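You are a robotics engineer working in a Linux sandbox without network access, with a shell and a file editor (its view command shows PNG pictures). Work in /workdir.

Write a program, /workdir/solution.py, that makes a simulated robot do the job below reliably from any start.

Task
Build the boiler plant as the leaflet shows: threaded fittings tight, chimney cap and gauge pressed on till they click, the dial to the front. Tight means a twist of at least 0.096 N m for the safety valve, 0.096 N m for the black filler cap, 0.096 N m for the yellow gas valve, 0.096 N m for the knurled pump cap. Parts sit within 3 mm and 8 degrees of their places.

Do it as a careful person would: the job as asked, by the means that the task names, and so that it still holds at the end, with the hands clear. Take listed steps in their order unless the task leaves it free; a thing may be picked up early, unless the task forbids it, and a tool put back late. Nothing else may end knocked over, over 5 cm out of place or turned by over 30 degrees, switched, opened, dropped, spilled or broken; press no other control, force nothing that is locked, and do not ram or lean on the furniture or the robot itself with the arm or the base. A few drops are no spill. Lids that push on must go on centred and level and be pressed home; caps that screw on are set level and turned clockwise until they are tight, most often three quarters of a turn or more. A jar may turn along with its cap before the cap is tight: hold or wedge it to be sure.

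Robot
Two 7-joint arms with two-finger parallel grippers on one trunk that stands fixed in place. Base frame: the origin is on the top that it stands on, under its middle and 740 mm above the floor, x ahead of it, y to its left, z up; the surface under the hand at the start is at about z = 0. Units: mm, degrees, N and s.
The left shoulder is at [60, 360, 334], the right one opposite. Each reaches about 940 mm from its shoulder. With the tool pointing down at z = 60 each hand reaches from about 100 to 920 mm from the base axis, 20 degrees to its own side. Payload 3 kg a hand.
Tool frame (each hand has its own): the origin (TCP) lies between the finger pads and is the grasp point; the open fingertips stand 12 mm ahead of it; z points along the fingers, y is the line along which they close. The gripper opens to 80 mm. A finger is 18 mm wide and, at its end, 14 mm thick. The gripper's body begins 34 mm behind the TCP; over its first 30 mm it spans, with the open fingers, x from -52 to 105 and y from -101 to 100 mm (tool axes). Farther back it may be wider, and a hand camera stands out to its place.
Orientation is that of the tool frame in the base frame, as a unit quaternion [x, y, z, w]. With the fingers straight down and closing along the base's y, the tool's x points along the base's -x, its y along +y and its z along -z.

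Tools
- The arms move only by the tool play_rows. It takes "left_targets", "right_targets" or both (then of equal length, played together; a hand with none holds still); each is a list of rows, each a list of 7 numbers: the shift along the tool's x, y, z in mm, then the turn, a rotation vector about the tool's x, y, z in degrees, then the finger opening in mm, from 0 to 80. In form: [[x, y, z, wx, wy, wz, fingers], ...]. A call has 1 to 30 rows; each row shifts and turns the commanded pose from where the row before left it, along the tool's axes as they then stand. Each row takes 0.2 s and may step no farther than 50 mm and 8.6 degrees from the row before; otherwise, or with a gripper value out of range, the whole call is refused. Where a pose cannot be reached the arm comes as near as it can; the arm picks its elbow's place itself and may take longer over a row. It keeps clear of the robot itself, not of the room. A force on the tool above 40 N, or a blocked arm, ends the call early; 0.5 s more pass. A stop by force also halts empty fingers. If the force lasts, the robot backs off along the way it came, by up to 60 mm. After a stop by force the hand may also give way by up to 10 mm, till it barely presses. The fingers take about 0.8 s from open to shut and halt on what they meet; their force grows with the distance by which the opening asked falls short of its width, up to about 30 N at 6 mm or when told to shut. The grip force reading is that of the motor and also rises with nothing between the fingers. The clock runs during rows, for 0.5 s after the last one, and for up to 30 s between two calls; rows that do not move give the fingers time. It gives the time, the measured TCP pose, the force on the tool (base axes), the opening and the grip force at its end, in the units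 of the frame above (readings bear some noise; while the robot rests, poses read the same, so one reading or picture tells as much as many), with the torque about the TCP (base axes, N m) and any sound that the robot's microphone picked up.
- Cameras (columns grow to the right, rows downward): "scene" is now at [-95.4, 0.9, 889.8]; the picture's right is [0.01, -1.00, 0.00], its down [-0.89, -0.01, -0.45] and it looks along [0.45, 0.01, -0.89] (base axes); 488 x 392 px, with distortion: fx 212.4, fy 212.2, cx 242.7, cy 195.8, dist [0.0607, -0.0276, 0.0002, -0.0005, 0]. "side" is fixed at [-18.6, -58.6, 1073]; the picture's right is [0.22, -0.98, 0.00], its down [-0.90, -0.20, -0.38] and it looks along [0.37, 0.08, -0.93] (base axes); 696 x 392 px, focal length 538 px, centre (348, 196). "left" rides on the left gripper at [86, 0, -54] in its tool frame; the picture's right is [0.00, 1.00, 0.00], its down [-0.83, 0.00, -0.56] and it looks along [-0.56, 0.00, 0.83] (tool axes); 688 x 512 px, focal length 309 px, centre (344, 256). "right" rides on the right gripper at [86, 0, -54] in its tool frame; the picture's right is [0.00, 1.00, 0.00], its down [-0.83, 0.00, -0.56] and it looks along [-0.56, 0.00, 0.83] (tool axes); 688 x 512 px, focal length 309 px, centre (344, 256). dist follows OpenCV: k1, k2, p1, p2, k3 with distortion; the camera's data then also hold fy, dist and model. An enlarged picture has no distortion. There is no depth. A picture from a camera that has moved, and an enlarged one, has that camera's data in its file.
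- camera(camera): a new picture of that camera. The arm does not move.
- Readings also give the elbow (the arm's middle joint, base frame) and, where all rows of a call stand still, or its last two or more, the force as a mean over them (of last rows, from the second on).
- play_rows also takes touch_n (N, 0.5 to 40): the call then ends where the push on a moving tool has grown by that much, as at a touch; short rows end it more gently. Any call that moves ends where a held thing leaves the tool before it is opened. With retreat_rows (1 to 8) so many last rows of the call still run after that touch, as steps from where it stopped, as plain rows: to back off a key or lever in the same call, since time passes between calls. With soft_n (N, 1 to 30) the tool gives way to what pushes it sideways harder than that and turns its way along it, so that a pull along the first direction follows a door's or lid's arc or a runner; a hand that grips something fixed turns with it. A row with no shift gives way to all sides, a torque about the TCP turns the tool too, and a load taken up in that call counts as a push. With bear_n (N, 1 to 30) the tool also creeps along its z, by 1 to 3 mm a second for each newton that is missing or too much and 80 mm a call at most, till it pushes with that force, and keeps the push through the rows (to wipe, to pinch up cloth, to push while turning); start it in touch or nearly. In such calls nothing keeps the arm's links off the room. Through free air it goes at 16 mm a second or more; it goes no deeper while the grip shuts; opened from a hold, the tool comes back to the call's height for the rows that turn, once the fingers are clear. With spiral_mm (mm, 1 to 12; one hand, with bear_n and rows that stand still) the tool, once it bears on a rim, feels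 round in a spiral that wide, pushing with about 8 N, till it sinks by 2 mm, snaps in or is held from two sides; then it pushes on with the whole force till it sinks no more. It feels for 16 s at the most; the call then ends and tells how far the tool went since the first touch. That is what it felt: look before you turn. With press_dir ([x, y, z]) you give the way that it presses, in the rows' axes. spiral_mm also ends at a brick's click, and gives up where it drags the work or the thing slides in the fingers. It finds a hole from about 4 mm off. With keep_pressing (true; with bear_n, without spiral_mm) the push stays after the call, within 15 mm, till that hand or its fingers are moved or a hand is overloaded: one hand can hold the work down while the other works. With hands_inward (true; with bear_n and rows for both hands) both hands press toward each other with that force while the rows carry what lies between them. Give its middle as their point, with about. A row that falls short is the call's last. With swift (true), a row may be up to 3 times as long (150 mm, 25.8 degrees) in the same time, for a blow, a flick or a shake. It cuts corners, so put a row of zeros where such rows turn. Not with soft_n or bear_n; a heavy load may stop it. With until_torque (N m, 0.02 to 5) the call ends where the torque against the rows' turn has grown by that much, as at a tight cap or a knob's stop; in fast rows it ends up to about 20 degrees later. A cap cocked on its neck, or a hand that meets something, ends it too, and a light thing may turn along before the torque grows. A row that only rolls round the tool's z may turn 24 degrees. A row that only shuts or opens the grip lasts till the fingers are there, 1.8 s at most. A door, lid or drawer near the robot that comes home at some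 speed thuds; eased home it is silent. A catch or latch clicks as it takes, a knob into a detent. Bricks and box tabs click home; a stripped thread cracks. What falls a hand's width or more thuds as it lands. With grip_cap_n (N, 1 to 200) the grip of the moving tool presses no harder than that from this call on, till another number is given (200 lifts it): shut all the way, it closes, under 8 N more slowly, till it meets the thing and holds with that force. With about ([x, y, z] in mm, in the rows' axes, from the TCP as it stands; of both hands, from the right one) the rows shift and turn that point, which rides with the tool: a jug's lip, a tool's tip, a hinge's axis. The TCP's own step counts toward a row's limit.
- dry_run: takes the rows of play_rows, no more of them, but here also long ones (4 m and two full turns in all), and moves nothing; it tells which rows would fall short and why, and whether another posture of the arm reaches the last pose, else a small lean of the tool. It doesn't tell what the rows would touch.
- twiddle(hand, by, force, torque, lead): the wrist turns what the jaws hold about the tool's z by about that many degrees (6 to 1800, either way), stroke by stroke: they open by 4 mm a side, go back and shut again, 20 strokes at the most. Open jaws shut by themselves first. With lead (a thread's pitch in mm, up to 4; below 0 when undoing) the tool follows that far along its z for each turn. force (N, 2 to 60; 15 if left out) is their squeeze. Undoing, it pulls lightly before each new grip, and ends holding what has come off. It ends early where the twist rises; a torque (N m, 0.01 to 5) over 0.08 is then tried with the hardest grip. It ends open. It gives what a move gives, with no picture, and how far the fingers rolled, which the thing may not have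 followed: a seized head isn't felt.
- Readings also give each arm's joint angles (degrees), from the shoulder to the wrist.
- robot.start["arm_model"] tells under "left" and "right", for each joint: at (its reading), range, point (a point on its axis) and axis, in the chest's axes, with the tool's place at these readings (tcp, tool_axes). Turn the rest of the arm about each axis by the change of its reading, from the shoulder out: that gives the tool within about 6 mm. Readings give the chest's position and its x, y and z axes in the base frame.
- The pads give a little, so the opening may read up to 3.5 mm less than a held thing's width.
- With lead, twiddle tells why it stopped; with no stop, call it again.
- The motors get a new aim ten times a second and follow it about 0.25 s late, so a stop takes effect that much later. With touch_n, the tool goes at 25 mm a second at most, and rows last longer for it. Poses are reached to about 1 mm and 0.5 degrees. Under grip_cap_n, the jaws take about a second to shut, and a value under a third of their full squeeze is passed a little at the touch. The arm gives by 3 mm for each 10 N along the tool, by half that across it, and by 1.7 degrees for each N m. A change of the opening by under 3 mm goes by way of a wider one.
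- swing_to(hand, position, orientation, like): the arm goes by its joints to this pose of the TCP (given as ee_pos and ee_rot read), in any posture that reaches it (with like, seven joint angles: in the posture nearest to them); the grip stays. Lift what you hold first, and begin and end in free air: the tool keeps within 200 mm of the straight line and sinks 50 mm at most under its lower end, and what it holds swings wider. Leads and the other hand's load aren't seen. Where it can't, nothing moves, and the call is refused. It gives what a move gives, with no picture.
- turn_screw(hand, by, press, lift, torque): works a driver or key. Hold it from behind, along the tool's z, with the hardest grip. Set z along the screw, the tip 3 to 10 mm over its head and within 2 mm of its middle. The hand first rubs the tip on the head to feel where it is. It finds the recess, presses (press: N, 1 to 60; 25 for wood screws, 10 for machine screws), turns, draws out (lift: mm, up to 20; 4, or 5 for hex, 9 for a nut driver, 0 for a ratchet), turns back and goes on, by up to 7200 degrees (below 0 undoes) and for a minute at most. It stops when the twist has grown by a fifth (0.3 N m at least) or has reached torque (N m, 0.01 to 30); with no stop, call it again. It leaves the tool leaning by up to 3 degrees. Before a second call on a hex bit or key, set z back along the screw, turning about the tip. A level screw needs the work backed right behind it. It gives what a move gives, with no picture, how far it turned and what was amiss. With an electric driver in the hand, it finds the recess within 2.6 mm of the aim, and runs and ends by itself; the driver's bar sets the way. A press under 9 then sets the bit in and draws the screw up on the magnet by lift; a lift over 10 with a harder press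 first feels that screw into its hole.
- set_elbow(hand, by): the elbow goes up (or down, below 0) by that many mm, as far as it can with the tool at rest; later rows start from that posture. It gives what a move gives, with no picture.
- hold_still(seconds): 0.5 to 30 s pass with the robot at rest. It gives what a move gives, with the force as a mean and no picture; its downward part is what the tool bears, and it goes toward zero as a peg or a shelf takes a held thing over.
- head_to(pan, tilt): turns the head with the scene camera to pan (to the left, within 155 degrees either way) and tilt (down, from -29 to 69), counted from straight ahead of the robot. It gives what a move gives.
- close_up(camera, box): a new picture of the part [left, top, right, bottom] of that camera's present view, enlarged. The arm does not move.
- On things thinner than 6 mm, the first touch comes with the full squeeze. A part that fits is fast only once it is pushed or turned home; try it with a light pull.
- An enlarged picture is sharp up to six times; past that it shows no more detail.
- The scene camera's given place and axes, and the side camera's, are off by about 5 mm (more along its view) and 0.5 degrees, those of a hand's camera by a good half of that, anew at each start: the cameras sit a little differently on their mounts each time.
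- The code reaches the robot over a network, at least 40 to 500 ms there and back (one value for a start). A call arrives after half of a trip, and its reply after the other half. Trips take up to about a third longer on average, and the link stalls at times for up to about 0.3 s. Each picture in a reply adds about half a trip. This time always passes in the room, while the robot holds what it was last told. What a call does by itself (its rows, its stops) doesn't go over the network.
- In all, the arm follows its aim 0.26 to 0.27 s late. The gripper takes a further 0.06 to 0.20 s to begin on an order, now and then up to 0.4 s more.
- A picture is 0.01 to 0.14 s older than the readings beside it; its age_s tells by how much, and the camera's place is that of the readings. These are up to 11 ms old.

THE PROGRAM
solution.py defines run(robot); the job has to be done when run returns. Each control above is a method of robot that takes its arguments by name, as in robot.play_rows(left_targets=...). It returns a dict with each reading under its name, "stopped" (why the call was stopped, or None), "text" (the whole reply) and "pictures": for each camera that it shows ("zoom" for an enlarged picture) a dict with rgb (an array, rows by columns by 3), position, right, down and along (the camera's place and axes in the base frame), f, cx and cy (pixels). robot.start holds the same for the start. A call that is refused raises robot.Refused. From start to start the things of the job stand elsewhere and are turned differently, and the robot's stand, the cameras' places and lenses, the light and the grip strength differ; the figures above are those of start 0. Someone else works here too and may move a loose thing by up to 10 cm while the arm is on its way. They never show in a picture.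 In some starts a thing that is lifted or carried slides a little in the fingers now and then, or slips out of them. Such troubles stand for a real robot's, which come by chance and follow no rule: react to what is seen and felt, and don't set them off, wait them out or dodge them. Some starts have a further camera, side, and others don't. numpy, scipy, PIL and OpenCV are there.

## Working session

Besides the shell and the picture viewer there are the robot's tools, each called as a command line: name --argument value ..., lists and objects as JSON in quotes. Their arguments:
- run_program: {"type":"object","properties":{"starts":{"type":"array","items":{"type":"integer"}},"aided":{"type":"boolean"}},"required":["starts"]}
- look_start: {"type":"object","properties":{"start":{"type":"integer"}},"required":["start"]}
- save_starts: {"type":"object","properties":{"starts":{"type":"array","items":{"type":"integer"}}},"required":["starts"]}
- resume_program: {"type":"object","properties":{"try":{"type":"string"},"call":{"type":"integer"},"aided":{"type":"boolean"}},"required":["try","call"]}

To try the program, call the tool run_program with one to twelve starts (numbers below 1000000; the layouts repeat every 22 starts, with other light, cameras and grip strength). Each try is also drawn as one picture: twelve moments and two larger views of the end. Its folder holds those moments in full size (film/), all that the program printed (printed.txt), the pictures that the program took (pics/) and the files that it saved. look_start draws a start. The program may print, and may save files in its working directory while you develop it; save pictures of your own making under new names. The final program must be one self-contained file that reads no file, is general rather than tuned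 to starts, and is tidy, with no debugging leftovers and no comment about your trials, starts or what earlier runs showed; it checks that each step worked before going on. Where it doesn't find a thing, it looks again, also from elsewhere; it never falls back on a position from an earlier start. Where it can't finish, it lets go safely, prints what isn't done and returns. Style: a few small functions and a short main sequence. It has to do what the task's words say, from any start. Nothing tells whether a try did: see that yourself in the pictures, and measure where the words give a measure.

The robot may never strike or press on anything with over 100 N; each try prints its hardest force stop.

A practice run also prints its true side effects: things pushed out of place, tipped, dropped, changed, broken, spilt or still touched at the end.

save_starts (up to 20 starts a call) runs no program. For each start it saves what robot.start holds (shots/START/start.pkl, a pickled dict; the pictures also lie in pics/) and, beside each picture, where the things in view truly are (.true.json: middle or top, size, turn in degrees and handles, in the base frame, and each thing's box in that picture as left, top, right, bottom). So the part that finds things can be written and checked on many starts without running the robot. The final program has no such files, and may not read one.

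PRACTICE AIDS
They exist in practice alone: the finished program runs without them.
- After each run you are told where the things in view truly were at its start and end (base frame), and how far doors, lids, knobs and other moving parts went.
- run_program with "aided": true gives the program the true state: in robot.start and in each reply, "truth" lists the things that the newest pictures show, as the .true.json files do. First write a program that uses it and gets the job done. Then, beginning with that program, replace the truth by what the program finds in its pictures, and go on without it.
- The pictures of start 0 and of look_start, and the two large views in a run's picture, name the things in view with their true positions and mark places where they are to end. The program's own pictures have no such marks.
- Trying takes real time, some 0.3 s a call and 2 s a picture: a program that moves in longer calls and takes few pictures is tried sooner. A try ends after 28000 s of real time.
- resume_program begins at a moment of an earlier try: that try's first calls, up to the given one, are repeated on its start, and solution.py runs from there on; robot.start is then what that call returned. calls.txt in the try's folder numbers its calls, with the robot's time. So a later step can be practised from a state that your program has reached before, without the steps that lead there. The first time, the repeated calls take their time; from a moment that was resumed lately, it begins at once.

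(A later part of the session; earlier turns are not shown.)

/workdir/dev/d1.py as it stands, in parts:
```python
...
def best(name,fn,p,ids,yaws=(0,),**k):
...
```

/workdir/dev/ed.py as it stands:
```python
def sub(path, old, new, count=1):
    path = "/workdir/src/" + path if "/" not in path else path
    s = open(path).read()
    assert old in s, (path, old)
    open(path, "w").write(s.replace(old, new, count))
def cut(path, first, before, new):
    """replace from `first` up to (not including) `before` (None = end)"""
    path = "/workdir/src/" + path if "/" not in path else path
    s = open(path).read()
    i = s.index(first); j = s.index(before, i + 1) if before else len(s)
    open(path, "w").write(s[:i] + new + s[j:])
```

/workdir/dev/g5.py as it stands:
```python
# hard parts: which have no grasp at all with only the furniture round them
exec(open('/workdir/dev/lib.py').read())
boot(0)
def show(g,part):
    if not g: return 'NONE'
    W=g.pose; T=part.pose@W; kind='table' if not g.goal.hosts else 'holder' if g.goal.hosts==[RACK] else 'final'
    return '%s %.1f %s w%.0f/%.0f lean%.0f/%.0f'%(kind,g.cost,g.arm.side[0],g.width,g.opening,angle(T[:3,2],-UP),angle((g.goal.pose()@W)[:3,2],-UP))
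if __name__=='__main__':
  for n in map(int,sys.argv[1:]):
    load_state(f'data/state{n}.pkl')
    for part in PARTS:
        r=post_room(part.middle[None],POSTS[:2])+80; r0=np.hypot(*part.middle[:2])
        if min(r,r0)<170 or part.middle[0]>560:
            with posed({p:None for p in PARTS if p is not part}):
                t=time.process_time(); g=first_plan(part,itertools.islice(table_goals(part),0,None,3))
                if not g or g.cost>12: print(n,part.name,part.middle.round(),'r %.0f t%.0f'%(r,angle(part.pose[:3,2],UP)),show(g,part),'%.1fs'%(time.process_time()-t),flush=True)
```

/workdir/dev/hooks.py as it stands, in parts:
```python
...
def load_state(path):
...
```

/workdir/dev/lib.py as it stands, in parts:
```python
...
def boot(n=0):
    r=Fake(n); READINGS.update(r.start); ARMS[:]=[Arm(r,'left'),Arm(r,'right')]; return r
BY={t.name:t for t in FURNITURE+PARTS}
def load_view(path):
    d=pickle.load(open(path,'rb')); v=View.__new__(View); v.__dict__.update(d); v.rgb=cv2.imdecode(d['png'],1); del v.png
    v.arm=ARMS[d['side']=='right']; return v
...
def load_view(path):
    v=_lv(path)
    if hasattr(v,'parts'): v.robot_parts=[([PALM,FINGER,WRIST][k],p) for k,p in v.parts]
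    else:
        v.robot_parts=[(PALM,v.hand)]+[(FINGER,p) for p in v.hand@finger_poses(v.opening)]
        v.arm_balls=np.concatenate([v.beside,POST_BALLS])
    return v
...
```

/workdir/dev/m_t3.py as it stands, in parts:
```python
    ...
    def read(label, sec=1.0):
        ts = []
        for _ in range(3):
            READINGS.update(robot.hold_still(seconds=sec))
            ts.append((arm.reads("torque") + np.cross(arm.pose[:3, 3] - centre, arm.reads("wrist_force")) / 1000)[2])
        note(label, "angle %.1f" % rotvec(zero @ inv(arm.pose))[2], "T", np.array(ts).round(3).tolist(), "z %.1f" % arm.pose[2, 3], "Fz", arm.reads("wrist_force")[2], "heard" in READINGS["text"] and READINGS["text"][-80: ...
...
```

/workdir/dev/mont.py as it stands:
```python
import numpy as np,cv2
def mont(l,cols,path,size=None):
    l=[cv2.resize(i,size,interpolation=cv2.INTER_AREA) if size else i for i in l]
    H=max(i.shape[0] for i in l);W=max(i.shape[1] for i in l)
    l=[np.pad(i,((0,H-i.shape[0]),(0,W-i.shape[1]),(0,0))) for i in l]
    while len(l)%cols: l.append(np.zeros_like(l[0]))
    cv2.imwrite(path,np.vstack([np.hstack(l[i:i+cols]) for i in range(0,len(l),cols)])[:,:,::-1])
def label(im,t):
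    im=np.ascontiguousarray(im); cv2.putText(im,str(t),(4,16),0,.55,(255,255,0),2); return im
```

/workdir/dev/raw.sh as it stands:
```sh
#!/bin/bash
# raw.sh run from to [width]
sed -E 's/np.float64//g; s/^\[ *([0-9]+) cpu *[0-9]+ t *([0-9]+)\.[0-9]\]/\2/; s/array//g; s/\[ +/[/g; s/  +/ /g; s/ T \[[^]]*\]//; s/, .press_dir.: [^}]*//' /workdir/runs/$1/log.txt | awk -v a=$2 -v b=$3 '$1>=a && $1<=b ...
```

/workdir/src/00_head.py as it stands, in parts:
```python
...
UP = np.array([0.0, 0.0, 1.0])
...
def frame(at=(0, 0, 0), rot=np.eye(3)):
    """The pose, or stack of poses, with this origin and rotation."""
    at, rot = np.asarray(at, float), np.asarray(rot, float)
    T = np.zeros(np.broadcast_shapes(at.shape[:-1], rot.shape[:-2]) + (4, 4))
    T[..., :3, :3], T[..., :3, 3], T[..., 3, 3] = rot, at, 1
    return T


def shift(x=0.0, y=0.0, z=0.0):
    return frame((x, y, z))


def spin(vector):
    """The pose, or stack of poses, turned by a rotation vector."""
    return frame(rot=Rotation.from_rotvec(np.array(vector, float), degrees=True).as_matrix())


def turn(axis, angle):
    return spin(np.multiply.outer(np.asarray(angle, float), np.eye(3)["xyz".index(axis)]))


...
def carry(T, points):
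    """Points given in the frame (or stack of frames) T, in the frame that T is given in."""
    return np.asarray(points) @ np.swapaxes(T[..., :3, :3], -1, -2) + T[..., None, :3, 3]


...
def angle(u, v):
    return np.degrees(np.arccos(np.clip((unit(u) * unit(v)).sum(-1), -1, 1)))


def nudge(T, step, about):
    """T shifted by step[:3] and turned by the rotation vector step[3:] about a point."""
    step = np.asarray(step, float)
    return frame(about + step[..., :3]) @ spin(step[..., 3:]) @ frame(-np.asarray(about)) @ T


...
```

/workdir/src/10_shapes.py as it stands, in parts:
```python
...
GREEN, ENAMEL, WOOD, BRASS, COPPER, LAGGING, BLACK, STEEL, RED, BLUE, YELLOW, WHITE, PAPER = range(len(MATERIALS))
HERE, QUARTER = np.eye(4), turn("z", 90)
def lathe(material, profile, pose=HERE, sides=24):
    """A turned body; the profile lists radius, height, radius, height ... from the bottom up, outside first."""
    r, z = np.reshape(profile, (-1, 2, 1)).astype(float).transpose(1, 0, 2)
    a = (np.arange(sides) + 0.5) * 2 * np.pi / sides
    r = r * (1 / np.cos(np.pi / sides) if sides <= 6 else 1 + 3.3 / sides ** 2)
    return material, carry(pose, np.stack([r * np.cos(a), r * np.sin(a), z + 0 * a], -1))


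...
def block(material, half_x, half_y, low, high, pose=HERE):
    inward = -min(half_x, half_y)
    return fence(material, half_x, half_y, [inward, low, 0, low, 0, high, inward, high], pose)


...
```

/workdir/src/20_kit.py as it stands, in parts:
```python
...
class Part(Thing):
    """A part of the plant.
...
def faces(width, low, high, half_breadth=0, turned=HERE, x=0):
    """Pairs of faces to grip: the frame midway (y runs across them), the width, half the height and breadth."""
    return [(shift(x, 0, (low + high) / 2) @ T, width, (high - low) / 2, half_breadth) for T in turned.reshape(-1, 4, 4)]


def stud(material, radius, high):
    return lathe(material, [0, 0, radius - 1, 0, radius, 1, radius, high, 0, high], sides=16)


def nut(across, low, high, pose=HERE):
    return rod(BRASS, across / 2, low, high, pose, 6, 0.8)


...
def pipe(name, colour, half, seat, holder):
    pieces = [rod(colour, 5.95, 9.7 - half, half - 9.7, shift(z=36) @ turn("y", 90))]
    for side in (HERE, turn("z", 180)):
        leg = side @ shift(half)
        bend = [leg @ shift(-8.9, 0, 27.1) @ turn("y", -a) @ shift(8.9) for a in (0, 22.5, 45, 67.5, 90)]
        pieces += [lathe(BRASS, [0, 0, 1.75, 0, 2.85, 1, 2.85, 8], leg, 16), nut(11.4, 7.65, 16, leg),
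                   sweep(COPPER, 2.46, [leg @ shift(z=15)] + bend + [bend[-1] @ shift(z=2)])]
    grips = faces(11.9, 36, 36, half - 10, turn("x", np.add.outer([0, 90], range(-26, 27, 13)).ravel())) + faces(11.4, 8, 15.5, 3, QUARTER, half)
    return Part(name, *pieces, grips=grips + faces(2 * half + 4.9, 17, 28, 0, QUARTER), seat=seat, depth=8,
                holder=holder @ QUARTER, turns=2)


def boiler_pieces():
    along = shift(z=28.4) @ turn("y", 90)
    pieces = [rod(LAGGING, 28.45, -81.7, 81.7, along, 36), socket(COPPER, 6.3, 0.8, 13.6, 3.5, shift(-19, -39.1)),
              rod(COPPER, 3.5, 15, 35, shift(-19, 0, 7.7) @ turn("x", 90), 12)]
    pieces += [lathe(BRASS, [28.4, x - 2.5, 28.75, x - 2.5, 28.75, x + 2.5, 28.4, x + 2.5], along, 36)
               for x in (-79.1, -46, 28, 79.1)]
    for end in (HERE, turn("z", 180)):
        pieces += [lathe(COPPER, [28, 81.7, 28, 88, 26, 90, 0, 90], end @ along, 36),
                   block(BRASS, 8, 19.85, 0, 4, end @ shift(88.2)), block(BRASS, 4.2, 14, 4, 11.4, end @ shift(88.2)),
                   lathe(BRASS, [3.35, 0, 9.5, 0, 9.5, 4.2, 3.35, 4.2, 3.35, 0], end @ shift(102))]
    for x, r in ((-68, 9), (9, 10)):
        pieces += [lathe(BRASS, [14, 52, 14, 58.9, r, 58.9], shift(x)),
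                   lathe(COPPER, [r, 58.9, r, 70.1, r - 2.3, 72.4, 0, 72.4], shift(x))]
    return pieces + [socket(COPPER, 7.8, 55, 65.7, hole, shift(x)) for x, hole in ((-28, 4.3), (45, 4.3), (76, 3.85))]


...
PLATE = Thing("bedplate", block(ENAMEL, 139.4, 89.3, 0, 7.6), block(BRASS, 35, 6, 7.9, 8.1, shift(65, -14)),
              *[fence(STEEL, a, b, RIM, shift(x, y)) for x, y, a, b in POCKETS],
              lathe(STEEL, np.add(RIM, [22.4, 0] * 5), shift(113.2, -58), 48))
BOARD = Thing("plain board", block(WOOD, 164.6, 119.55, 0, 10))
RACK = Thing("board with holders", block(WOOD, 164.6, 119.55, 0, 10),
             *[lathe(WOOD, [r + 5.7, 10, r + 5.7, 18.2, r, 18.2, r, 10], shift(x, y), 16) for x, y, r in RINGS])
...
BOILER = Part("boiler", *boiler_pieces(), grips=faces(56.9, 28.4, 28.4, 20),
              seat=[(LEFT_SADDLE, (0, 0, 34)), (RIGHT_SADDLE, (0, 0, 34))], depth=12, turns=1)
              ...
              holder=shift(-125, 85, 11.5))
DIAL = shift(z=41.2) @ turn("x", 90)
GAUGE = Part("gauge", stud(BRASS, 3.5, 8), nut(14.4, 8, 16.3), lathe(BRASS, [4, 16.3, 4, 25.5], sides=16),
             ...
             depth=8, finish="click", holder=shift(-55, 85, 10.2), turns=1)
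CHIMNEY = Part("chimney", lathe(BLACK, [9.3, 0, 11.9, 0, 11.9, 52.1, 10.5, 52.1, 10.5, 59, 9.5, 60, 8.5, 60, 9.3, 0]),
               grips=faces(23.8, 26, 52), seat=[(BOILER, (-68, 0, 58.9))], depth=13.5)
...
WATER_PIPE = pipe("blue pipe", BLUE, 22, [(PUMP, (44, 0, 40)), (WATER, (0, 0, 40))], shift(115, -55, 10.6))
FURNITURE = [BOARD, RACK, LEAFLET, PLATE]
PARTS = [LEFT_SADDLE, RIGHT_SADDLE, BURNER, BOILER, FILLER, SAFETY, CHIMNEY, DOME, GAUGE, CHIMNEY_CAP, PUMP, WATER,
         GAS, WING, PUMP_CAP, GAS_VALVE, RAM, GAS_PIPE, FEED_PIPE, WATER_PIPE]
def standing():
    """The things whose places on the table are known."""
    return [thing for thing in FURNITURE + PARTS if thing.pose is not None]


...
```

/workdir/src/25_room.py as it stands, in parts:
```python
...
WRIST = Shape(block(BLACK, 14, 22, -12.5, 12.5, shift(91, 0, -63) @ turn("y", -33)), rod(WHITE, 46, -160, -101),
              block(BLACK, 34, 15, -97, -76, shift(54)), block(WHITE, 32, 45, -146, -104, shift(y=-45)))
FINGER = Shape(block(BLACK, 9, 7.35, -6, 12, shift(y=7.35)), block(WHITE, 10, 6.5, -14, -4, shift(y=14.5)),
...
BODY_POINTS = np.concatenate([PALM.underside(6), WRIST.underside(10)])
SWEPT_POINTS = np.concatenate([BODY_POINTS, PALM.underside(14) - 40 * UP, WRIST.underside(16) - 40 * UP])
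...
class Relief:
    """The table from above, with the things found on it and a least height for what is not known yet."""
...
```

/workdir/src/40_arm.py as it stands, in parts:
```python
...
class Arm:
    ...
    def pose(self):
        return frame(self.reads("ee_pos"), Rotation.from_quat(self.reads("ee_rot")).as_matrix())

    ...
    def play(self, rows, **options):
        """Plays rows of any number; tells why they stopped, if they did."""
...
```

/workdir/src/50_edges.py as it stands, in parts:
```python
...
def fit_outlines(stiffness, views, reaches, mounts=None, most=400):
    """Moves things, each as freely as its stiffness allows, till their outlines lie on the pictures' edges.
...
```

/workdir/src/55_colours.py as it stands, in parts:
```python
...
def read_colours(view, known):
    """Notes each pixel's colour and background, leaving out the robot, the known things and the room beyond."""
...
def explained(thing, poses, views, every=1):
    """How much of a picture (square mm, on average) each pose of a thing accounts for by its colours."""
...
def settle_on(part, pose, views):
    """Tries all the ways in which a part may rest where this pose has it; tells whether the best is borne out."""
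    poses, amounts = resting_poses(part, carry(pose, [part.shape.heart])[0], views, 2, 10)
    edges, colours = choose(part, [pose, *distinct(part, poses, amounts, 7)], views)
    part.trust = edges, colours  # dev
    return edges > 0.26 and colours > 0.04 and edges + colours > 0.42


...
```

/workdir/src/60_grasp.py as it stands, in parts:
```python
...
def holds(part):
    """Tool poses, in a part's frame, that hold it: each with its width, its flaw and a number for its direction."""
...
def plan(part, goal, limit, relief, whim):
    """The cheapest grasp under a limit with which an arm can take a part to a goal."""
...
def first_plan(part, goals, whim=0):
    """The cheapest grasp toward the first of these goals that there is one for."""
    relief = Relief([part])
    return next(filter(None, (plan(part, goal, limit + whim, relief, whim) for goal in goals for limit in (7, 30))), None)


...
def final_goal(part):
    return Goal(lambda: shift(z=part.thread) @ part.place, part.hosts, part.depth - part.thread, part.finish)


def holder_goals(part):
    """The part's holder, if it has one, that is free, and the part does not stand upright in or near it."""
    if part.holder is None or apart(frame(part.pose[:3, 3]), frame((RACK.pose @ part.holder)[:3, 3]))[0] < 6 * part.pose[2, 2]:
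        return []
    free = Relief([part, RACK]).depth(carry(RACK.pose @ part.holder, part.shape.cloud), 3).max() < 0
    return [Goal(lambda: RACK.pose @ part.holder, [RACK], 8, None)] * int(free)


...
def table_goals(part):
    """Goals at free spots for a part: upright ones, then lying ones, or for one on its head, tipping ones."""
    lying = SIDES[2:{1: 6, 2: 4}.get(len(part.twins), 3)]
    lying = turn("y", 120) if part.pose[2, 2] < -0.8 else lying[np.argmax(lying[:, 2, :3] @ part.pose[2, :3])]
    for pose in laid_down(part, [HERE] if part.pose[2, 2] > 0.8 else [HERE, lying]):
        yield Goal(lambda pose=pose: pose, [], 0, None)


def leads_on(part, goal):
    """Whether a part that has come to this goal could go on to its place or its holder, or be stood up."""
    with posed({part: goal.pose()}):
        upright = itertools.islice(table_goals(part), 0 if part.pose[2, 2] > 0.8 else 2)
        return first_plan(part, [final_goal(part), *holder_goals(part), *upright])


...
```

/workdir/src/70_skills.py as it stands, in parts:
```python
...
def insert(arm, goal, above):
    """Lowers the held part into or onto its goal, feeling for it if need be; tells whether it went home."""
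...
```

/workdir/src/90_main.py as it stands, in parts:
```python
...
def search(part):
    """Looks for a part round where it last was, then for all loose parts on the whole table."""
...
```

```bash
cd /workdir; export OMP_NUM_THREADS=1 OPENBLAS_NUM_THREADS=1; cat dev/ed.py | head -20; python3 - <<'E'
import sys; sys.path.insert(0,'dev')
from ed import *
cut('src/20_kit.py','DIAL = shift','CHIMNEY = Part','''DIAL = shift(z=40.2) @ turn("x", 90)
GAUGE = Part("gauge", stud(BRASS, 3.5, 8), nut(12.9, 8, 16.2), lathe(BRASS, [3.8, 16.2, 3.8, 24.5], sides=16),
             lathe(BRASS, [0, -7, 15, -7, 16.4, -5.6, 16.4, 5.7, 16.9, 5.7, 16.9, 6.4, 15, 6.4], DIAL, 32),
             lathe(WHITE, [15, 6.4, 0, 6.4], DIAL, 32),
             grips=faces(13.4, 30, 51, 10) + faces(33.4, 40.2, 40.2, 6, turn("y", range(-50, 51, 25)) @ QUARTER),
             seat=[(BOILER, (76, 0, 57.7))], depth=8, finish="click", holder=shift(-55, 85, 10.2), turns=1)
''')
E
python3 dev/stats.py 028
```

```text
def sub(path, old, new, count=1):
    path = "/workdir/src/" + path if "/" not in path else path
    s = open(path).read()
    assert old in s, (path, old)
    open(path, "w").write(s.replace(old, new, count))
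def cut(path, first, before, new):
    """replace from `first` up to (not including) `before` (None = end)"""
    path = "/workdir/src/" + path if "/" not in path else path
    s = open(path).read()
    i = s.index(first); j = s.index(before, i + 1) if before else len(s)
    open(path, "w").write(s[:i] + new + s[j:])
left saddle   sits 0.30/0.41 z -0.55 [-1.71  0.25] xy<1.8 rot<2.1 | insp 0.34/0.43 hover 0.37/0.52 sight 0.33/0.41 solo 1/14 | miss 7/14 z0 0.44
right saddle  sits 0.29/0.39 z -0.47 [-1.25  0.47] xy<1.5 rot<2.1 | insp 0.37/0.50 hover 0.48/0.56 sight 0.29/0.42 solo 1/11 | miss 4/11 z0 -0.27
burner        sits 0.29/0.45 z  0.38 [-0.58  0.96] xy<1.7 rot<2.1 | insp 0.49/0.56 hover 0.49/0.61 sight 0.44/0.54 solo 0/12 | miss 3/12 z0 -0.01
boiler        sits 0.08/0.38 z  0.83 [ 0.16  1.87] xy<1.1 rot<1.4 | insp 0.39/0.51 hover 0.38/0.46 sight 0.28/0.35 solo 0/14 | miss 5/14 z0 0.73
filler cap    sits 0.38/0.47 z  0.03 [-0.50  3.15] xy<0.7 rot<1.4 | insp 0.43/0.57 hover 0.00/0.54 sight 0.36/0.46 solo 1/11 | miss 0/11 z0 0.24
safety valve  sits 0.26/0.34 z -0.22 [-0.88  3.15] xy<1.0 rot<2.1 | insp 0.45/0.54 hover 0.40/0.53 sight 0.42/0.50 solo 0/16 | miss 0/16 z0 0.14
chimney       sits 0.39/0.51 z  0.60 [-0.84  1.07] xy<1.0 rot<1.3 | insp 0.62/0.64 hover 0.60/0.65 sight 0.48/0.54 solo 0/11 | miss 0/11 z0 0.79
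dome          sits 0.22/0.45 z -0.11 [-2.11  0.24] xy<1.4 rot<1.4 | insp 0.38/0.56 hover 0.43/0.54 sight 0.41/0.47 solo 0/11 | miss 2/11 z0 0.21
gauge         sits 0.21/0.30 z -0.66 [-1.02  1.73] xy<1.8 rot<10.4 | insp 0.30/0.36 hover 0.20/0.27 sight 0.20/0.23 solo 0/12 | miss 4/12 z0 0.77
chimney cap   sits 0.40/0.54 z -0.45 [-0.89  0.99] xy<0.9 rot<2.1 | insp 0.47/0.57 hover 0.46/0.50 sight 0.46/0.51 solo 1/11 | miss 0/11 z0 1.05
pump          sits 0.34/0.47 z  0.69 [ 0.23  1.32] xy<1.1 rot<1.7 | insp 0.51/0.58 hover 0.53/0.57 sight 0.42/0.48 solo 0/11 | miss 1/11 z0 0.48
water tank    sits 0.35/0.47 z  0.10 [-0.37  0.51] xy<1.5 rot<1.3 | insp 0.43/0.54 hover 0.44/0.51 sight 0.30/0.37 solo 1/11 | miss 3/11 z0 0.30
gas tank      sits 0.34/0.47 z  0.43 [-0.12  0.77] xy<1.8 rot<1.7 | insp 0.52/0.64 hover 0.00/0.59 sight 0.38/0.48 solo 0/11 | miss 6/11 z0 0.74
wing valve    sits 0.35/0.47 z -0.32 [-1.32 -0.21] xy<1.1 rot<0.7 | insp 0.37/0.45 hover 0.31/0.48 sight 0.28/0.47 solo 1/12 | miss 3/12 z0 -0.05
pump cap      sits 0.33/0.41 z  0.04 [-0.98  3.19] xy<0.6 rot<2.2 | insp 0.37/0.43 hover 0.31/0.45 sight 0.18/0.36 solo 0/11 | miss 3/11 z0 0.36
gas valve     sits 0.32/0.38 z  0.39 [-0.16  3.22] xy<0.8 rot<1.2 | insp 0.37/0.45 hover 0.36/0.45 sight 0.25/0.41 solo 0/17 | miss 1/17 z0 0.18
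pump ram      sits 0.36/0.52 z  0.23 [-0.12  0.45] xy<0.7 rot<0.7 | insp 0.51/0.62 hover 0.39/0.51 sight 0.46/0.53 solo 0/11 | miss 1/11 z0 0.61
yellow pipe   sits 0.31/0.41 z -0.22 [-0.63  0.92] xy<0.6 rot<1.6 | insp 0.41/0.52 hover 0.40/0.50 sight 0.36/0.46 solo 0/14 | miss 5/14 z0 -0.27
white pipe    sits 0.16/0.42 z -0.42 [-0.77  0.22] xy<0.7 rot<1.8 | insp 0.43/0.51 hover 0.42/0.49 sight 0.37/0.44 solo 1/16 | miss 6/16 z0 -0.12
blue pipe     sits 0.29/0.41 z -0.17 [-0.47  2.96] xy<0.8 rot<5.8 | insp 0.43/0.52 hover 0.42/0.51 sight 0.31/0.44 solo 0/11 | miss 3/11 z0 -0.12
```

```bash
cd /workdir; export OMP_NUM_THREADS=1 OPENBLAS_NUM_THREADS=1; cat > dev/y7.py <<'E'
# flips after settle_on, for all "inspect" moments of a round
import sys,re; sys.path.insert(0,'/workdir/dev')
from lib import *
import lib
lib.QUIET=True
boot(0)
def moments(run):
    last=[]
    for l in open(run+'/log.txt'):
        m=re.search(r'\] view (\d+)',l)
        if m: last.append(int(m[1]))
        m=re.search(r't *([0-9.]+)\] inspect (.*?) \d',l)
        if m: yield float(m[1]),BY[m[2]],last[-2:]
def load(run,ks):
    st=sorted(glob.glob(run+'/states/*.pkl'))[0]; load_state(st)
    vs=[load_view(f'{run}/views/{k:04d}.pkl') for k in ks]
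    for v in vs: v.arm.mount=v.mount
    for t in FURNITURE+PARTS: t.pose=vs[-1].world.get(t.name)
    return vs
if __name__=='__main__':
  names=sys.argv[2].split(',')
  for run in sorted(glob.glob('/workdir/runs/'+sys.argv[1])):
    for t,part,ks in moments(run):
        if not any(n in part.name for n in names): continue
        vs=load(run,ks); expected,part.pose=part.pose,None
        for v in vs: read_colours(v,standing())
        settle_on(part,expected,vs); best=part.pose; out=[]
        for F in spin([(0,0,0),(180,0,0),(0,180,0),(0,0,180)])[:{1:4}.get(len(part.twins),2)]:
            part.pose=best@frame(part.shape.heart)@F@frame(-part.shape.heart)
            e,n=fit_outlines({part:play(1,1,1,1)},vs,(2,1),most=2000)[part]
            out.append('t%3.0f e%.3f n%d s%5.1f c%.2f'%(angle(part.pose[:3,2],UP),e,n,(e-0.15)*n,explained(part,part.pose[None],vs)[0]/part.shape.area))
        print(run[-2:],int(t),part.name[:8],ks,' | '.join(out),flush=True)
E
time python3 dev/y7.py '028_start*' saddle
```

```text
22 343 left sad [41, 42] t  0 e0.488 n374 s126.5 c0.81 | t180 e0.497 n316 s109.7 c0.74
22 429 right sa [51, 52] t  1 e0.440 n333 s 96.6 c0.61 | t179 e0.474 n259 s 83.9 c0.66
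24 301 left sad [46, 47] t  1 e0.372 n368 s 81.6 c0.73 | t179 e0.388 n323 s 77.0 c0.63
24 363 right sa [56, 57] t  1 e0.323 n345 s 59.7 c0.54 | t179 e0.308 n303 s 47.9 c0.44
24 412 right sa [59, 60] t  1 e0.407 n380 s 97.5 c0.86 | t179 e0.449 n300 s 89.6 c0.80
26 237 left sad [38, 39] t  1 e0.419 n372 s100.1 c0.42 | t179 e0.428 n300 s 83.4 c0.44
26 330 left sad [50, 51] t106 e0.393 n333 s 80.9 c0.73 | t 75 e0.422 n358 s 97.5 c0.67
26 362 left sad [53, 54] t 91 e0.326 n320 s 56.4 c0.83 | t 89 e0.280 n334 s 43.3 c0.84
26 401 left sad [56, 57] t 89 e0.413 n303 s 79.8 c0.86 | t 92 e0.371 n282 s 62.5 c0.83
26 468 left sad [68, 69] t 91 e0.346 n314 s 61.5 c0.91 | t 89 e0.313 n371 s 60.5 c0.85
26 512 left sad [71, 72] t 90 e0.299 n329 s 48.9 c0.99 | t 89 e0.355 n325 s 66.5 c0.91
26 546 left sad [74, 75] t  1 e0.321 n377 s 64.5 c0.74 | t180 e0.384 n315 s 73.8 c0.73
26 689 right sa [92, 93] t  1 e0.527 n351 s132.4 c0.44 | t179 e0.537 n292 s113.1 c0.49
26 1088 left sad [154, 155] t 90 e0.372 n302 s 67.1 c0.42 | t 89 e0.335 n309 s 57.1 c0.41
27 144 right sa [22, 23] t 91 e0.442 n277 s 80.8 c0.62 | t 89 e0.391 n309 s 74.6 c0.66
27 309 left sad [41, 42] t  1 e0.430 n377 s105.5 c0.48 | t179 e0.400 n313 s 78.2 c0.49
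27 409 right sa [51, 52] t 90 e0.360 n330 s 69.2 c1.05 | t 90 e0.306 n326 s 50.8 c1.03
30 279 left sad [38, 39] t  9 e0.488 n376 s127.0 c0.57 | t170 e0.498 n314 s109.4 c0.57
30 358 right sa [48, 49] t 10 e0.463 n343 s107.3 c0.26 | t170 e0.502 n274 s 96.4 c0.20
31 177 left sad [30, 31] t  5 e0.388 n327 s 77.8 c0.50 | t174 e0.412 n261 s 68.4 c0.51
31 308 right sa [51, 52] t  1 e0.352 n369 s 74.5 c0.56 | t178 e0.351 n327 s 65.6 c0.56
32 207 left sad [30, 31] t 17 e0.351 n365 s 73.4 c0.59 | t163 e0.336 n300 s 55.8 c0.62
32 294 right sa [40, 41] t  1 e0.468 n371 s118.0 c0.44 | t180 e0.482 n300 s 99.6 c0.45
34 221 left sad [33, 34] t  1 e0.542 n229 s 89.8 c0.57 | t180 e0.647 n154 s 76.5 c0.63
34 272 right sa [43, 44] t  0 e0.508 n355 s127.1 c0.48 | t180 e0.524 n293 s109.7 c0.51
35 268 left sad [38, 39] t  0 e0.486 n369 s123.9 c1.02 | t180 e0.527 n300 s113.0 c0.91
35 339 right sa [45, 46] t  1 e0.518 n310 s114.1 c0.90 | t180 e0.506 n250 s 89.1 c0.94
37 339 left sad [39, 40] t 15 e0.374 n368 s 82.6 c0.71 | t165 e0.424 n313 s 85.9 c0.74
37 407 right sa [49, 50] t  0 e0.420 n377 s101.8 c0.66 | t180 e0.438 n300 s 86.4 c0.57
40 259 left sad [33, 34] t  0 e0.495 n351 s121.1 c0.62 | t180 e0.509 n290 s104.1 c0.56
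40 339 right sa [43, 44] t  0 e0.507 n373 s133.1 c0.46 | t180 e0.575 n300 s127.6 c0.47
41 207 left sad [30, 31] t 12 e0.453 n356 s107.8 c0.79 | t168 e0.442 n235 s 68.6 c0.71
41 260 right sa [40, 41] t  1 e0.463 n316 s 98.8 c0.64 | t179 e0.486 n260 s 87.3 c0.60
real	0m11.258s
user	0m10.866s
sys	0m0.302s
```

```bash
cd /workdir; export OMP_NUM_THREADS=1 OPENBLAS_NUM_THREADS=1; time python3 dev/y7.py '028_start*' 'burner,boiler,cap,valve,chimney,dome,gauge,pump,tank,pipe' > tmp/flips.txt; python3 - <<'E'
import re
n=0
for l in open('/workdir/tmp/flips.txt'):
    r=[tuple(map(float,m)) for m in re.findall(r't *(\d+) e(\S+) n(\d+) s *(\S+) c(\S+)',l)]
    n+=1
    if any((x[3]-r[0][3])/r[0][2]>-0.06 for x in r[1:]): print(l.strip())
print(n)
E
```

```text
258
real	1m30.311s
user	1m27.621s
sys	0m2.133s
```

```bash
cd /workdir; dev/raw.sh 028_start34 2500 2930 190 | grep -E "PLAN|inspect|DRY|TROUBLE|NOGRASP|CHECKPOINT|gripped|hover" | head -60
```

```text
2506 inspect white pipe 0.52 0.78 [561. -451. 21.] tilt 0 d[0.07 0.06 -0.35] tilt 0.4 yaw 0.0
2506 PLAN white pipe 4.71 right 11.90 27.90 [-0. 0. 39.] lean 0 ['pump', 'boiler']
2510 hover white pipe 0.54 162.00 d[-0.02 -0.13 -0.21] tilt 0.3 yaw -0.0
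2515 gripped white pipe 10.6 11.90 -0.40 0.72 0.77 36.2
2546 CHECKPOINT 1382 white pipe False rss 298
2554 CHECKPOINT 1388 white pipe True rss 298
2561 inspect blue pipe 0.50 0.75 [341. -433. 11.] tilt 98 d[0.45 0.47 0.13] tilt 0.8 yaw 1.2
2561 PLAN blue pipe 11.52 right 11.90 18.90 [-0. 9.9 36. ] lean 15 []
2571 hover blue pipe 0.55 217.00 d[0.15 -0.14 -0.31] tilt 0.3 yaw -0.0
2576 gripped blue pipe 10.4 11.90 -0.05 0.84 0.65 36.1
2590 CHECKPOINT 1407 blue pipe False rss 305
2606 inspect blue pipe 0.47 0.71 [352. 270. 16.] tilt 92 d[0.68 0.24 -0.07] tilt 1.5 yaw 0.1
2606 PLAN blue pipe 7.82 right 11.90 27.90 [0. 9.9 36. ] lean 2 []
2624 hover blue pipe 0.52 208.00 d[-0.7 0.09 0.57] tilt 0.2 yaw -0.1
2629 gripped blue pipe 10.4 11.90 0.28 -0.40 0.03 36.0
2639 CHECKPOINT 1431 blue pipe False rss 307
2657 inspect blue pipe 0.52 0.75 [351. 269. 17.] tilt 92 d[0.78 0.49 -0.13] tilt 1.7 yaw 0.0
2657 PLAN blue pipe 8.36 right 11.90 27.90 [5.45 9.46 36. ] lean 5 []
2676 hover blue pipe 0.46 246.00 d[-0.3 0.07 0.91] tilt 0.3 yaw 0.1
2680 gripped blue pipe 10.6 11.90 -0.72 -0.32 -0.55 36.0
2689 CHECKPOINT 1457 blue pipe False rss 307
2704 inspect blue pipe 0.48 0.70 [350. 269. 16.] tilt 92 d[-0.48 0.59 0.24] tilt 1.9 yaw -0.0
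2704 PLAN blue pipe 7.96 right 11.90 27.90 [-0. 9.9 36. ] lean 2 []
2723 hover blue pipe 0.51 205.00 d[-0.53 0.31 0.44] tilt 0.0 yaw -0.2
2728 gripped blue pipe 10.4 11.90 -0.30 -1.44 -0.09 36.2
2737 CHECKPOINT 1481 blue pipe False rss 307
2756 inspect blue pipe 0.52 0.75 [350. 269. 16.] tilt 92 d[0.21 0.52 -0.06] tilt 2.2 yaw -0.1
2756 PLAN blue pipe 7.93 right 11.90 27.90 [-0. 9.9 36. ] lean 2 []
2773 hover blue pipe 0.51 210.00 d[-0.22 0.23 0.95] tilt 0.3 yaw 0.1
2778 gripped blue pipe 10.7 11.90 -0.04 0.11 0.02 36.0
2786 CHECKPOINT 1506 blue pipe False rss 307
2802 inspect blue pipe 0.51 0.69 [350. 268. 16.] tilt 92 d[0.34 0.5 0.14] tilt 2.0 yaw 0.1
2802 PLAN blue pipe 7.90 right 11.90 27.90 [-0. 9.9 36. ] lean 2 []
2817 hover blue pipe 0.51 206.00 d[-0.32 0.29 0.46] tilt 0.2 yaw 0.1
2821 gripped blue pipe 10.3 11.90 0.52 0.31 1.42 35.9
2830 CHECKPOINT 1529 blue pipe False rss 307
2845 inspect blue pipe 0.43 0.69 [349. 269. 17.] tilt 92 d[0.36 0.8 0.22] tilt 2.1 yaw 0.3
2845 PLAN blue pipe 9.94 right 11.90 27.90 [0. 9.9 36. ] lean 2 []
2860 hover blue pipe 0.50 224.00 d[-0.51 -0.01 0.5 ] tilt 0.3 yaw -0.0
2865 gripped blue pipe 10.5 11.90 0.01 0.24 1.52 35.9
2873 CHECKPOINT 1552 blue pipe False rss 307
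2918 inspect blue pipe 0.50 0.71 [350. 270. 17.] tilt 92 d[-0.56 1.24 -0.36] tilt 1.7 yaw -0.2
2918 PLAN blue pipe 27.22 left 48.90 64.90 [-0. 9.39 30.68] lean 27 []
2925 hover blue pipe 0.53 245.00 d[-0.23 -0.19 0.28] tilt 0.1 yaw 0.0
2930 gripped blue pipe 48.0 48.90 -0.25 -0.46 -0.65 35.9
```

```bash
cd /workdir; export OMP_NUM_THREADS=1 OPENBLAS_NUM_THREADS=1; cat dev/g6.py; dev/raw.sh 028_start34 2918 3100 190 | grep -E "PLAN|inspect|DRY|TROUBLE|NOGRASP|CHECKPOINT|gripped|hover|GIVE|sits" | head; grep -h "PLAN blue" runs/028_*/log.txt | cut -c25-130
```

```text
exec(open('/workdir/dev/g5.py').read().split("if __name__")[0])
def breakdown(path,part,alone=False,top=4):
    load_state(path)
    if angle(part.pose[:3,2],UP)<4: part.pose=frame(part.middle)@turn('z',rotvec(part.pose)[2])@frame(-part.shape.middle)
    with posed({p:None for p in PARTS if p is not part and alone}):
        for p in PARTS[:PARTS.index(part)]*alone: p.pose=p.place
        relief=Relief([part])
        twins=turn("z", np.degrees(np.arctan2(part.pose[2, 1], part.pose[2, 0])) * part.round) @ part.twins
        widths,flaws,kinds,tools=holds(part); poses=part.pose@twins
        lean=lean_costs(poses,tools,widths); k,t=np.nonzero(lean<BARRED); T=poses[t]@tools[k]
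        print(path,part.name,len(tools),'holds',len(k),'poses', part.middle, part.pose[:3,0], part.pose[:3,2])
        pr=np.array([post_room(carry(T[i],hand_points(widths[k[i]]+7)))-POST_GAP for i in range(len(T))])
        rf=np.array([relief.room(T[i:i+1],finger_points(widths[k[i]]+7))[0] for i in range(len(T))]); rb=relief.room(T,SWEPT_POINTS)
        for arm in ARMS:
            ang,s0=arm.solve(T); _,s=arm.strain(T,relief)
            tot=s+flaws[k]+lean[k,t]+np.maximum(3-pr,0)*3+np.maximum(2-np.minimum(rf,rb),0)*10
            for i in np.argsort(tot)[:top]: print(' ',arm.side[0],'tot %.1f ik %.1f strain %.1f post %.1f fing %.1f body %.1f flaw %.1f w %.0f lean %.0f'%(tot[i],s0[i],s[i],pr[i],rf[i],rb[i],flaws[k[i]],widths[k[i]],angle(T[i,:3,2],-UP)),T[i,:3,3].round(),T[i,:3,0].round(1))
        t=time.process_time(); print('   =>',show(next_grasp(part,0),part),'%.0fs'%(time.process_time()-t))
if __name__=='__main__':
    for a in sys.argv[1:]:
        p,n,*alone=a.split(':'); breakdown(p,BY[n.replace('_',' ')],bool(alone))
2918 inspect blue pipe 0.50 0.71 [350. 270. 17.] tilt 92 d[-0.56 1.24 -0.36] tilt 1.7 yaw -0.2
2918 PLAN blue pipe 27.22 left 48.90 64.90 [-0. 9.39 30.68] lean 27 []
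2925 hover blue pipe 0.53 245.00 d[-0.23 -0.19 0.28] tilt 0.1 yaw 0.0
2930 gripped blue pipe 48.0 48.90 -0.25 -0.46 -0.65 35.9
2947 CHECKPOINT 1592 blue pipe False rss 307
LAN blue pipe 13.54 left 11.90 27.90 [ 0.    6.83 39.33] lean 8 ['pump', 'water tank']
LAN blue pipe 9.53 right 11.90 27.90 [-7.52  0.   35.8 ] lean 25 ['pump', 'water tank']
LAN blue pipe 10.81 left 11.90 27.90 [ 0.    0.16 36.68] lean 13 ['pump', 'water tank']
LAN blue pipe 7.42 left 11.90 27.90 [-0.   -1.71 43.41] lean 13 ['pump', 'water tank']
LAN blue pipe 10.06 right 11.90 27.90 [-5.44  0.   36.77] lean 25 ['pump', 'water tank']
LAN blue pipe 9.42 right 11.90 27.90 [-0.18  0.15 36.66] lean 20 ['pump', 'water tank']
LAN blue pipe 11.52 right 11.90 18.90 [-0.   9.9 36. ] lean 15 []
LAN blue pipe 7.82 right 11.90 27.90 [ 0.   9.9 36. ] lean 2 []
LAN blue pipe 8.36 right 11.90 27.90 [ 5.45  9.46 36.  ] lean 5 []
LAN blue pipe 7.96 right 11.90 27.90 [-0.   9.9 36. ] lean 2 []
LAN blue pipe 7.93 right 11.90 27.90 [-0.   9.9 36. ] lean 2 []
LAN blue pipe 7.90 right 11.90 27.90 [-0.   9.9 36. ] lean 2 []
LAN blue pipe 9.94 right 11.90 27.90 [ 0.   9.9 36. ] lean 2 []
LAN blue pipe 27.22 left 48.90 64.90 [-0.    9.39 30.68] lean 27 []
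LAN blue pipe 3.06 left 11.90 27.90 [ 0.  -0.  36.7] lean 0 ['board with holders']
LAN blue pipe 6.82 right 11.90 27.90 [-0.   -0.16 36.68] lean 13 ['pump', 'water tank']
LAN blue pipe 3.04 right 11.90 27.90 [ 0.   0.  36.7] lean 0 []
LAN blue pipe 8.21 right 11.90 27.90 [ 0.06  0.16 36.68] lean 14 ['pump', 'water tank']
LAN blue pipe 7.36 right 11.90 27.90 [ 0.26  0.67 38.91] lean 14 ['pump', 'water tank']
LAN blue pipe 7.69 right 11.90 27.90 [ 8.49  0.   37.89] lean 25 ['pump', 'water tank']
```

```bash
cd /workdir; export OMP_NUM_THREADS=1 OPENBLAS_NUM_THREADS=1; cat dev/g5.py | head -30; cat > dev/y8.py <<'E'
exec(open('/workdir/dev/g5.py').read().split("if __name__")[0])
load_state('/workdir/runs/028_start34/states/1431.pkl'); part=WATER_PIPE
part.pose=nudge(part.pose,[0,0,0,0,0,0],part.middle)
print(part.pose, RACK.pose[:3,3], BOARD.pose[:3,3], PLATE.pose[:3,3])
print('final',show(first_plan(part,[final_goal(part)]),part))
print('holder',[show(first_plan(part,[g]),part) for g in holder_goals(part)], (RACK.pose@part.holder)[:3,3])
for g in itertools.islice(table_goals(part),30):
    s=first_plan(part,[g]); P=g.pose()
    print(P[:3,3].round(),P[:3,0].round(1),P[:3,2].round(1),show(s,part) if s else None,'||',s and show(leads_on(part,g),part),flush=True)
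E
time python3 dev/y8.py
```

```text
# hard parts: which have no grasp at all with only the furniture round them
exec(open('/workdir/dev/lib.py').read())
boot(0)
def show(g,part):
    if not g: return 'NONE'
    W=g.pose; T=part.pose@W; kind='table' if not g.goal.hosts else 'holder' if g.goal.hosts==[RACK] else 'final'
    return '%s %.1f %s w%.0f/%.0f lean%.0f/%.0f'%(kind,g.cost,g.arm.side[0],g.width,g.opening,angle(T[:3,2],-UP),angle((g.goal.pose()@W)[:3,2],-UP))
if __name__=='__main__':
  for n in map(int,sys.argv[1:]):
    load_state(f'data/state{n}.pkl')
    for part in PARTS:
        r=post_room(part.middle[None],POSTS[:2])+80; r0=np.hypot(*part.middle[:2])
        if min(r,r0)<170 or part.middle[0]>560:
            with posed({p:None for p in PARTS if p is not part}):
                t=time.process_time(); g=first_plan(part,itertools.islice(table_goals(part),0,None,3))
                if not g or g.cost>12: print(n,part.name,part.middle.round(),'r %.0f t%.0f'%(r,angle(part.pose[:3,2],UP)),show(g,part),'%.1fs'%(time.process_time()-t),flush=True)
[[  0.71   0.     0.71 335.57]
 [  0.71  -0.    -0.71 283.61]
 [  0.     1.    -0.    16.84]
 [  0.     0.     0.     1.  ]] [ 314.3  -300.52    0.59] [294.92 295.26  -0.  ] [330.2   -0.52   0.17]
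final NONE
holder ['holder 18.6 r w49/65 lean50/40'] [ 438.04 -330.93   11.86]
[350. 269.  10.] [1. 0. 0.] [0. 0. 1.] table 26.2 l w49/65 lean30/60 || final 8.6 l w12/28 lean90/25
[350. 269.  10.] [0.7 0.7 0. ] [0. 0. 1.] None || None
[350. 269.  10.] [0. 1. 0.] [0. 0. 1.] None || None
[350. 269.  10.] [-0.7  0.7  0. ] [0. 0. 1.] table 25.6 l w49/65 lean30/60 || final 8.6 l w12/28 lean103/14
[350. 269.  10.] [-1.  0.  0.] [0. 0. 1.] table 26.2 l w49/65 lean30/60 || final 8.6 l w12/28 lean90/25
[350. 269.  10.] [-0.7 -0.7  0. ] [0. 0. 1.] None || None
[350. 269.  10.] [-0. -1.  0.] [0. 0. 1.] None || None
[350. 269.  10.] [ 0.7 -0.7  0. ] [0. 0. 1.] table 25.6 l w49/65 lean30/60 || final 8.6 l w12/28 lean77/14
[ 350. -301.   11.] [1. 0. 0.] [0. 0. 1.] None || None
[ 350. -301.   11.] [0.7 0.7 0. ] [0. 0. 1.] table 28.2 r w49/65 lean30/60 || final 7.7 l w12/28 lean103/13
[ 350. -301.   11.] [0. 1. 0.] [0. 0. 1.] None || None
[ 350. -301.   11.] [-0.7  0.7  0. ] [0. 0. 1.] None || None
[ 350. -301.   11.] [-1.  0.  0.] [0. 0. 1.] None || None
[ 350. -301.   11.] [-0.7 -0.7  0. ] [0. 0. 1.] table 28.2 r w49/65 lean30/60 || final 7.7 l w12/28 lean77/13
[ 350. -301.   11.] [-0. -1.  0.] [0. 0. 1.] None || None
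[ 350. -301.   11.] [ 0.7 -0.7  0. ] [0. 0. 1.] None || None
[560. 404.   0.] [1. 0. 0.] [0. 0. 1.] None || None
[560. 404.   0.] [0.7 0.7 0. ] [0. 0. 1.] table 26.8 l w49/65 lean30/60 || final 7.6 l w12/28 lean77/13
[560. 404.   0.] [0. 1. 0.] [0. 0. 1.] None || None
[560. 404.   0.] [-0.7  0.7  0. ] [0. 0. 1.] table 27.2 l w49/65 lean30/60 || final 7.6 l w12/28 lean77/13
[560. 404.   0.] [-1.  0.  0.] [0. 0. 1.] None || None
[560. 404.   0.] [-0.7 -0.7  0. ] [0. 0. 1.] table 26.8 l w49/65 lean30/60 || final 7.6 l w12/28 lean103/13
[560. 404.   0.] [-0. -1.  0.] [0. 0. 1.] None || None
[560. 404.   0.] [ 0.7 -0.7  0. ] [0. 0. 1.] table 27.2 l w49/65 lean30/60 || final 7.6 l w12/28 lean103/13
[350. 290.  16.] [1. 0. 0.] [ 0. -1.  0.] table 7.2 r w12/28 lean0/0 || NONE
[335. 284.  16.] [0.7 0.7 0. ] [ 0.7 -0.7  0. ] table 7.2 r w12/28 lean0/0 || holder 18.8 r w49/65 lean50/40
[329. 269.  16.] [0. 1. 0.] [ 1. -0.  0.] table 7.1 r w12/28 lean0/0 || NONE
[335. 254.  16.] [-0.7  0.7  0. ] [0.7 0.7 0. ] table 7.2 r w12/28 lean0/0 || NONE
[350. 248.  16.] [-1.  0.  0.] [0. 1. 0.] table 7.2 r w12/28 lean0/0 || NONE
[365. 254.  16.] [-0.7 -0.7  0. ] [-0.7  0.7  0. ] table 7.2 r w12/28 lean0/0 || NONE
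real	0m16.203s
user	0m15.598s
sys	0m0.566s
```

```bash
cd /workdir; export OMP_NUM_THREADS=1 OPENBLAS_NUM_THREADS=1; grep -B1 "hover blue" runs/028_start34/log.txt | grep view | cut -c18-60; cat > dev/y8.py <<'E'
exec(open('/workdir/dev/g5.py').read().split("if __name__")[0])
load_state('/workdir/runs/028_start34/states/1431.pkl'); part=WATER_PIPE
for k in map(int,sys.argv[1:]):
    part.pose=pickle.load(open(f'/workdir/runs/028_start34/views/{k:04d}.pkl','rb'))['world'][part.name]
    relief=Relief([part]); print(k,part.middle,part.pose[:3,0],part.pose[:3,2],'lowest',carry(part.pose,part.shape.corners)[:,2].min())
    for g in holder_goals(part)+list(itertools.islice(table_goals(part),4)):
        s=plan(part,g,60,relief,0); print('   ',show(s,part), s and s.pose[:3,3])
w,f,kinds,T=holds(part)
for width in np.unique(w): print(width,(w==width).sum(),f[w==width].min(),f[w==width].max())
E
time python3 dev/y8.py $(grep -B1 "hover blue" runs/028_start34/log.txt | grep -o "view [0-9]*" | cut -c6- | sed -n '2,5p')
```

```text
71.8] view 275 right f 685 [ 359.07 -542.34
24.7] view 278 right f 713 [428.99 322.43 1
76.1] view 281 right f 686 [311.82 204.18 1
23.8] view 284 right f 688 [426.69 318.46 1
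73.8] view 287 right f 694 [301.12 192.45 1
17.3] view 290 right f 664 [300.69 191.76  
60.6] view 293 right f 702 [296.66 194.34 1
25.4] view 302 left f 723 [437.37 184.37  5
278 [351.58 269.96  16.42] [0.71 0.71 0.  ] [ 0.71 -0.71 -0.03] lowest 9.949582673893282
    NONE None
    NONE None
    NONE None
    NONE None
    NONE None
281 [350.82 269.4   16.67] [0.71 0.71 0.  ] [ 0.71 -0.71 -0.03] lowest 10.232470229643905
    NONE None
    NONE None
    NONE None
    NONE None
    NONE None
284 [350.03 269.1   16.21] [0.71 0.71 0.  ] [ 0.7  -0.71 -0.03] lowest 9.721779119186685
    NONE None
    NONE None
    NONE None
    NONE None
    NONE None
287 [350.45 269.27  16.45] [0.7  0.71 0.  ] [ 0.71 -0.7  -0.03] lowest 9.966959783275174
    NONE None
    NONE None
    NONE None
    NONE None
    NONE None
11.9 19486 1.5708838874834095 13.641160623206034
48.9 1498 2.8324092717181357 13.25099116426914
real	0m5.127s
user	0m4.805s
sys	0m0.309s
```

```bash
cd /workdir; export OMP_NUM_THREADS=1 OPENBLAS_NUM_THREADS=1; python3 - <<'E'
import sys; sys.path.insert(0,'dev')
from ed import *
cut('src/20_kit.py','    grips = faces(11.9, 36','def boiler_pieces','''    grips = (faces(11.9, 36, 36, half - 10, turn("x", np.add.outer([0, 90], range(-26, 27, 13)).ravel()))
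             + faces(11.4, 8, 15.5, 3, QUARTER, half) + faces(2 * half + 4.9, 17, 31, 0, QUARTER))
    return Part(name, *pieces, grips=grips, seat=seat, depth=8, holder=holder @ QUARTER, turns=2)


''')
sub('src/25_room.py','''              block(BLACK, 34, 15, -97, -76, shift(54)), block(WHITE, 32, 45, -146, -104, shift(y=-45)))''',
'''              block(BLACK, 34, 15, -97, -76, shift(54)), block(WHITE, 32, 45, -146, -104, shift(y=-45)),
              lathe(WHITE, [0, -101, 34, -101, 34, -88, 20, -40, 0, -40], np.diag([1, 3, 1, 1])),
              block(BLACK, 18, 32, -130, -101, shift(y=76)))''')
E
python3 dev/y8.py 278 281 284; python3 -c "
exec(open('/workdir/dev/lib.py').read()); print(len(BODY_POINTS),len(SWEPT_POINTS))"
```

```text
278 [351.58 269.96  16.42] [0.71 0.71 0.  ] [ 0.71 -0.71 -0.03] lowest 9.949582673893282
    holder 22.4 l w49/65 lean32/60 [ 0.   10.74 30.2 ]
    table 22.9 l w49/65 lean32/60 [ 0.   10.74 30.2 ]
    NONE None
    NONE None
    table 22.3 l w49/65 lean32/60 [ 0.   10.74 30.2 ]
281 [350.82 269.4   16.67] [0.71 0.71 0.  ] [ 0.71 -0.71 -0.03] lowest 10.232470229643905
    holder 22.1 l w49/65 lean32/60 [ 0.   10.74 30.2 ]
    table 22.6 l w49/65 lean32/60 [ 0.   10.74 30.2 ]
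    NONE None
    NONE None
    table 22.0 l w49/65 lean32/60 [ 0.   10.74 30.2 ]
284 [350.03 269.1   16.21] [0.71 0.71 0.  ] [ 0.7  -0.71 -0.03] lowest 9.721779119186685
    holder 22.7 l w49/65 lean32/60 [ 0.   10.74 30.2 ]
    table 23.2 l w49/65 lean32/60 [ 0.   10.74 30.2 ]
    NONE None
    NONE None
    table 22.7 l w49/65 lean32/60 [ 0.   10.74 30.2 ]
11.9 19486 1.5708838874834095 13.641160623206034
48.9 1928 2.3057138495898895 12.89827650116571
2778 3525
```

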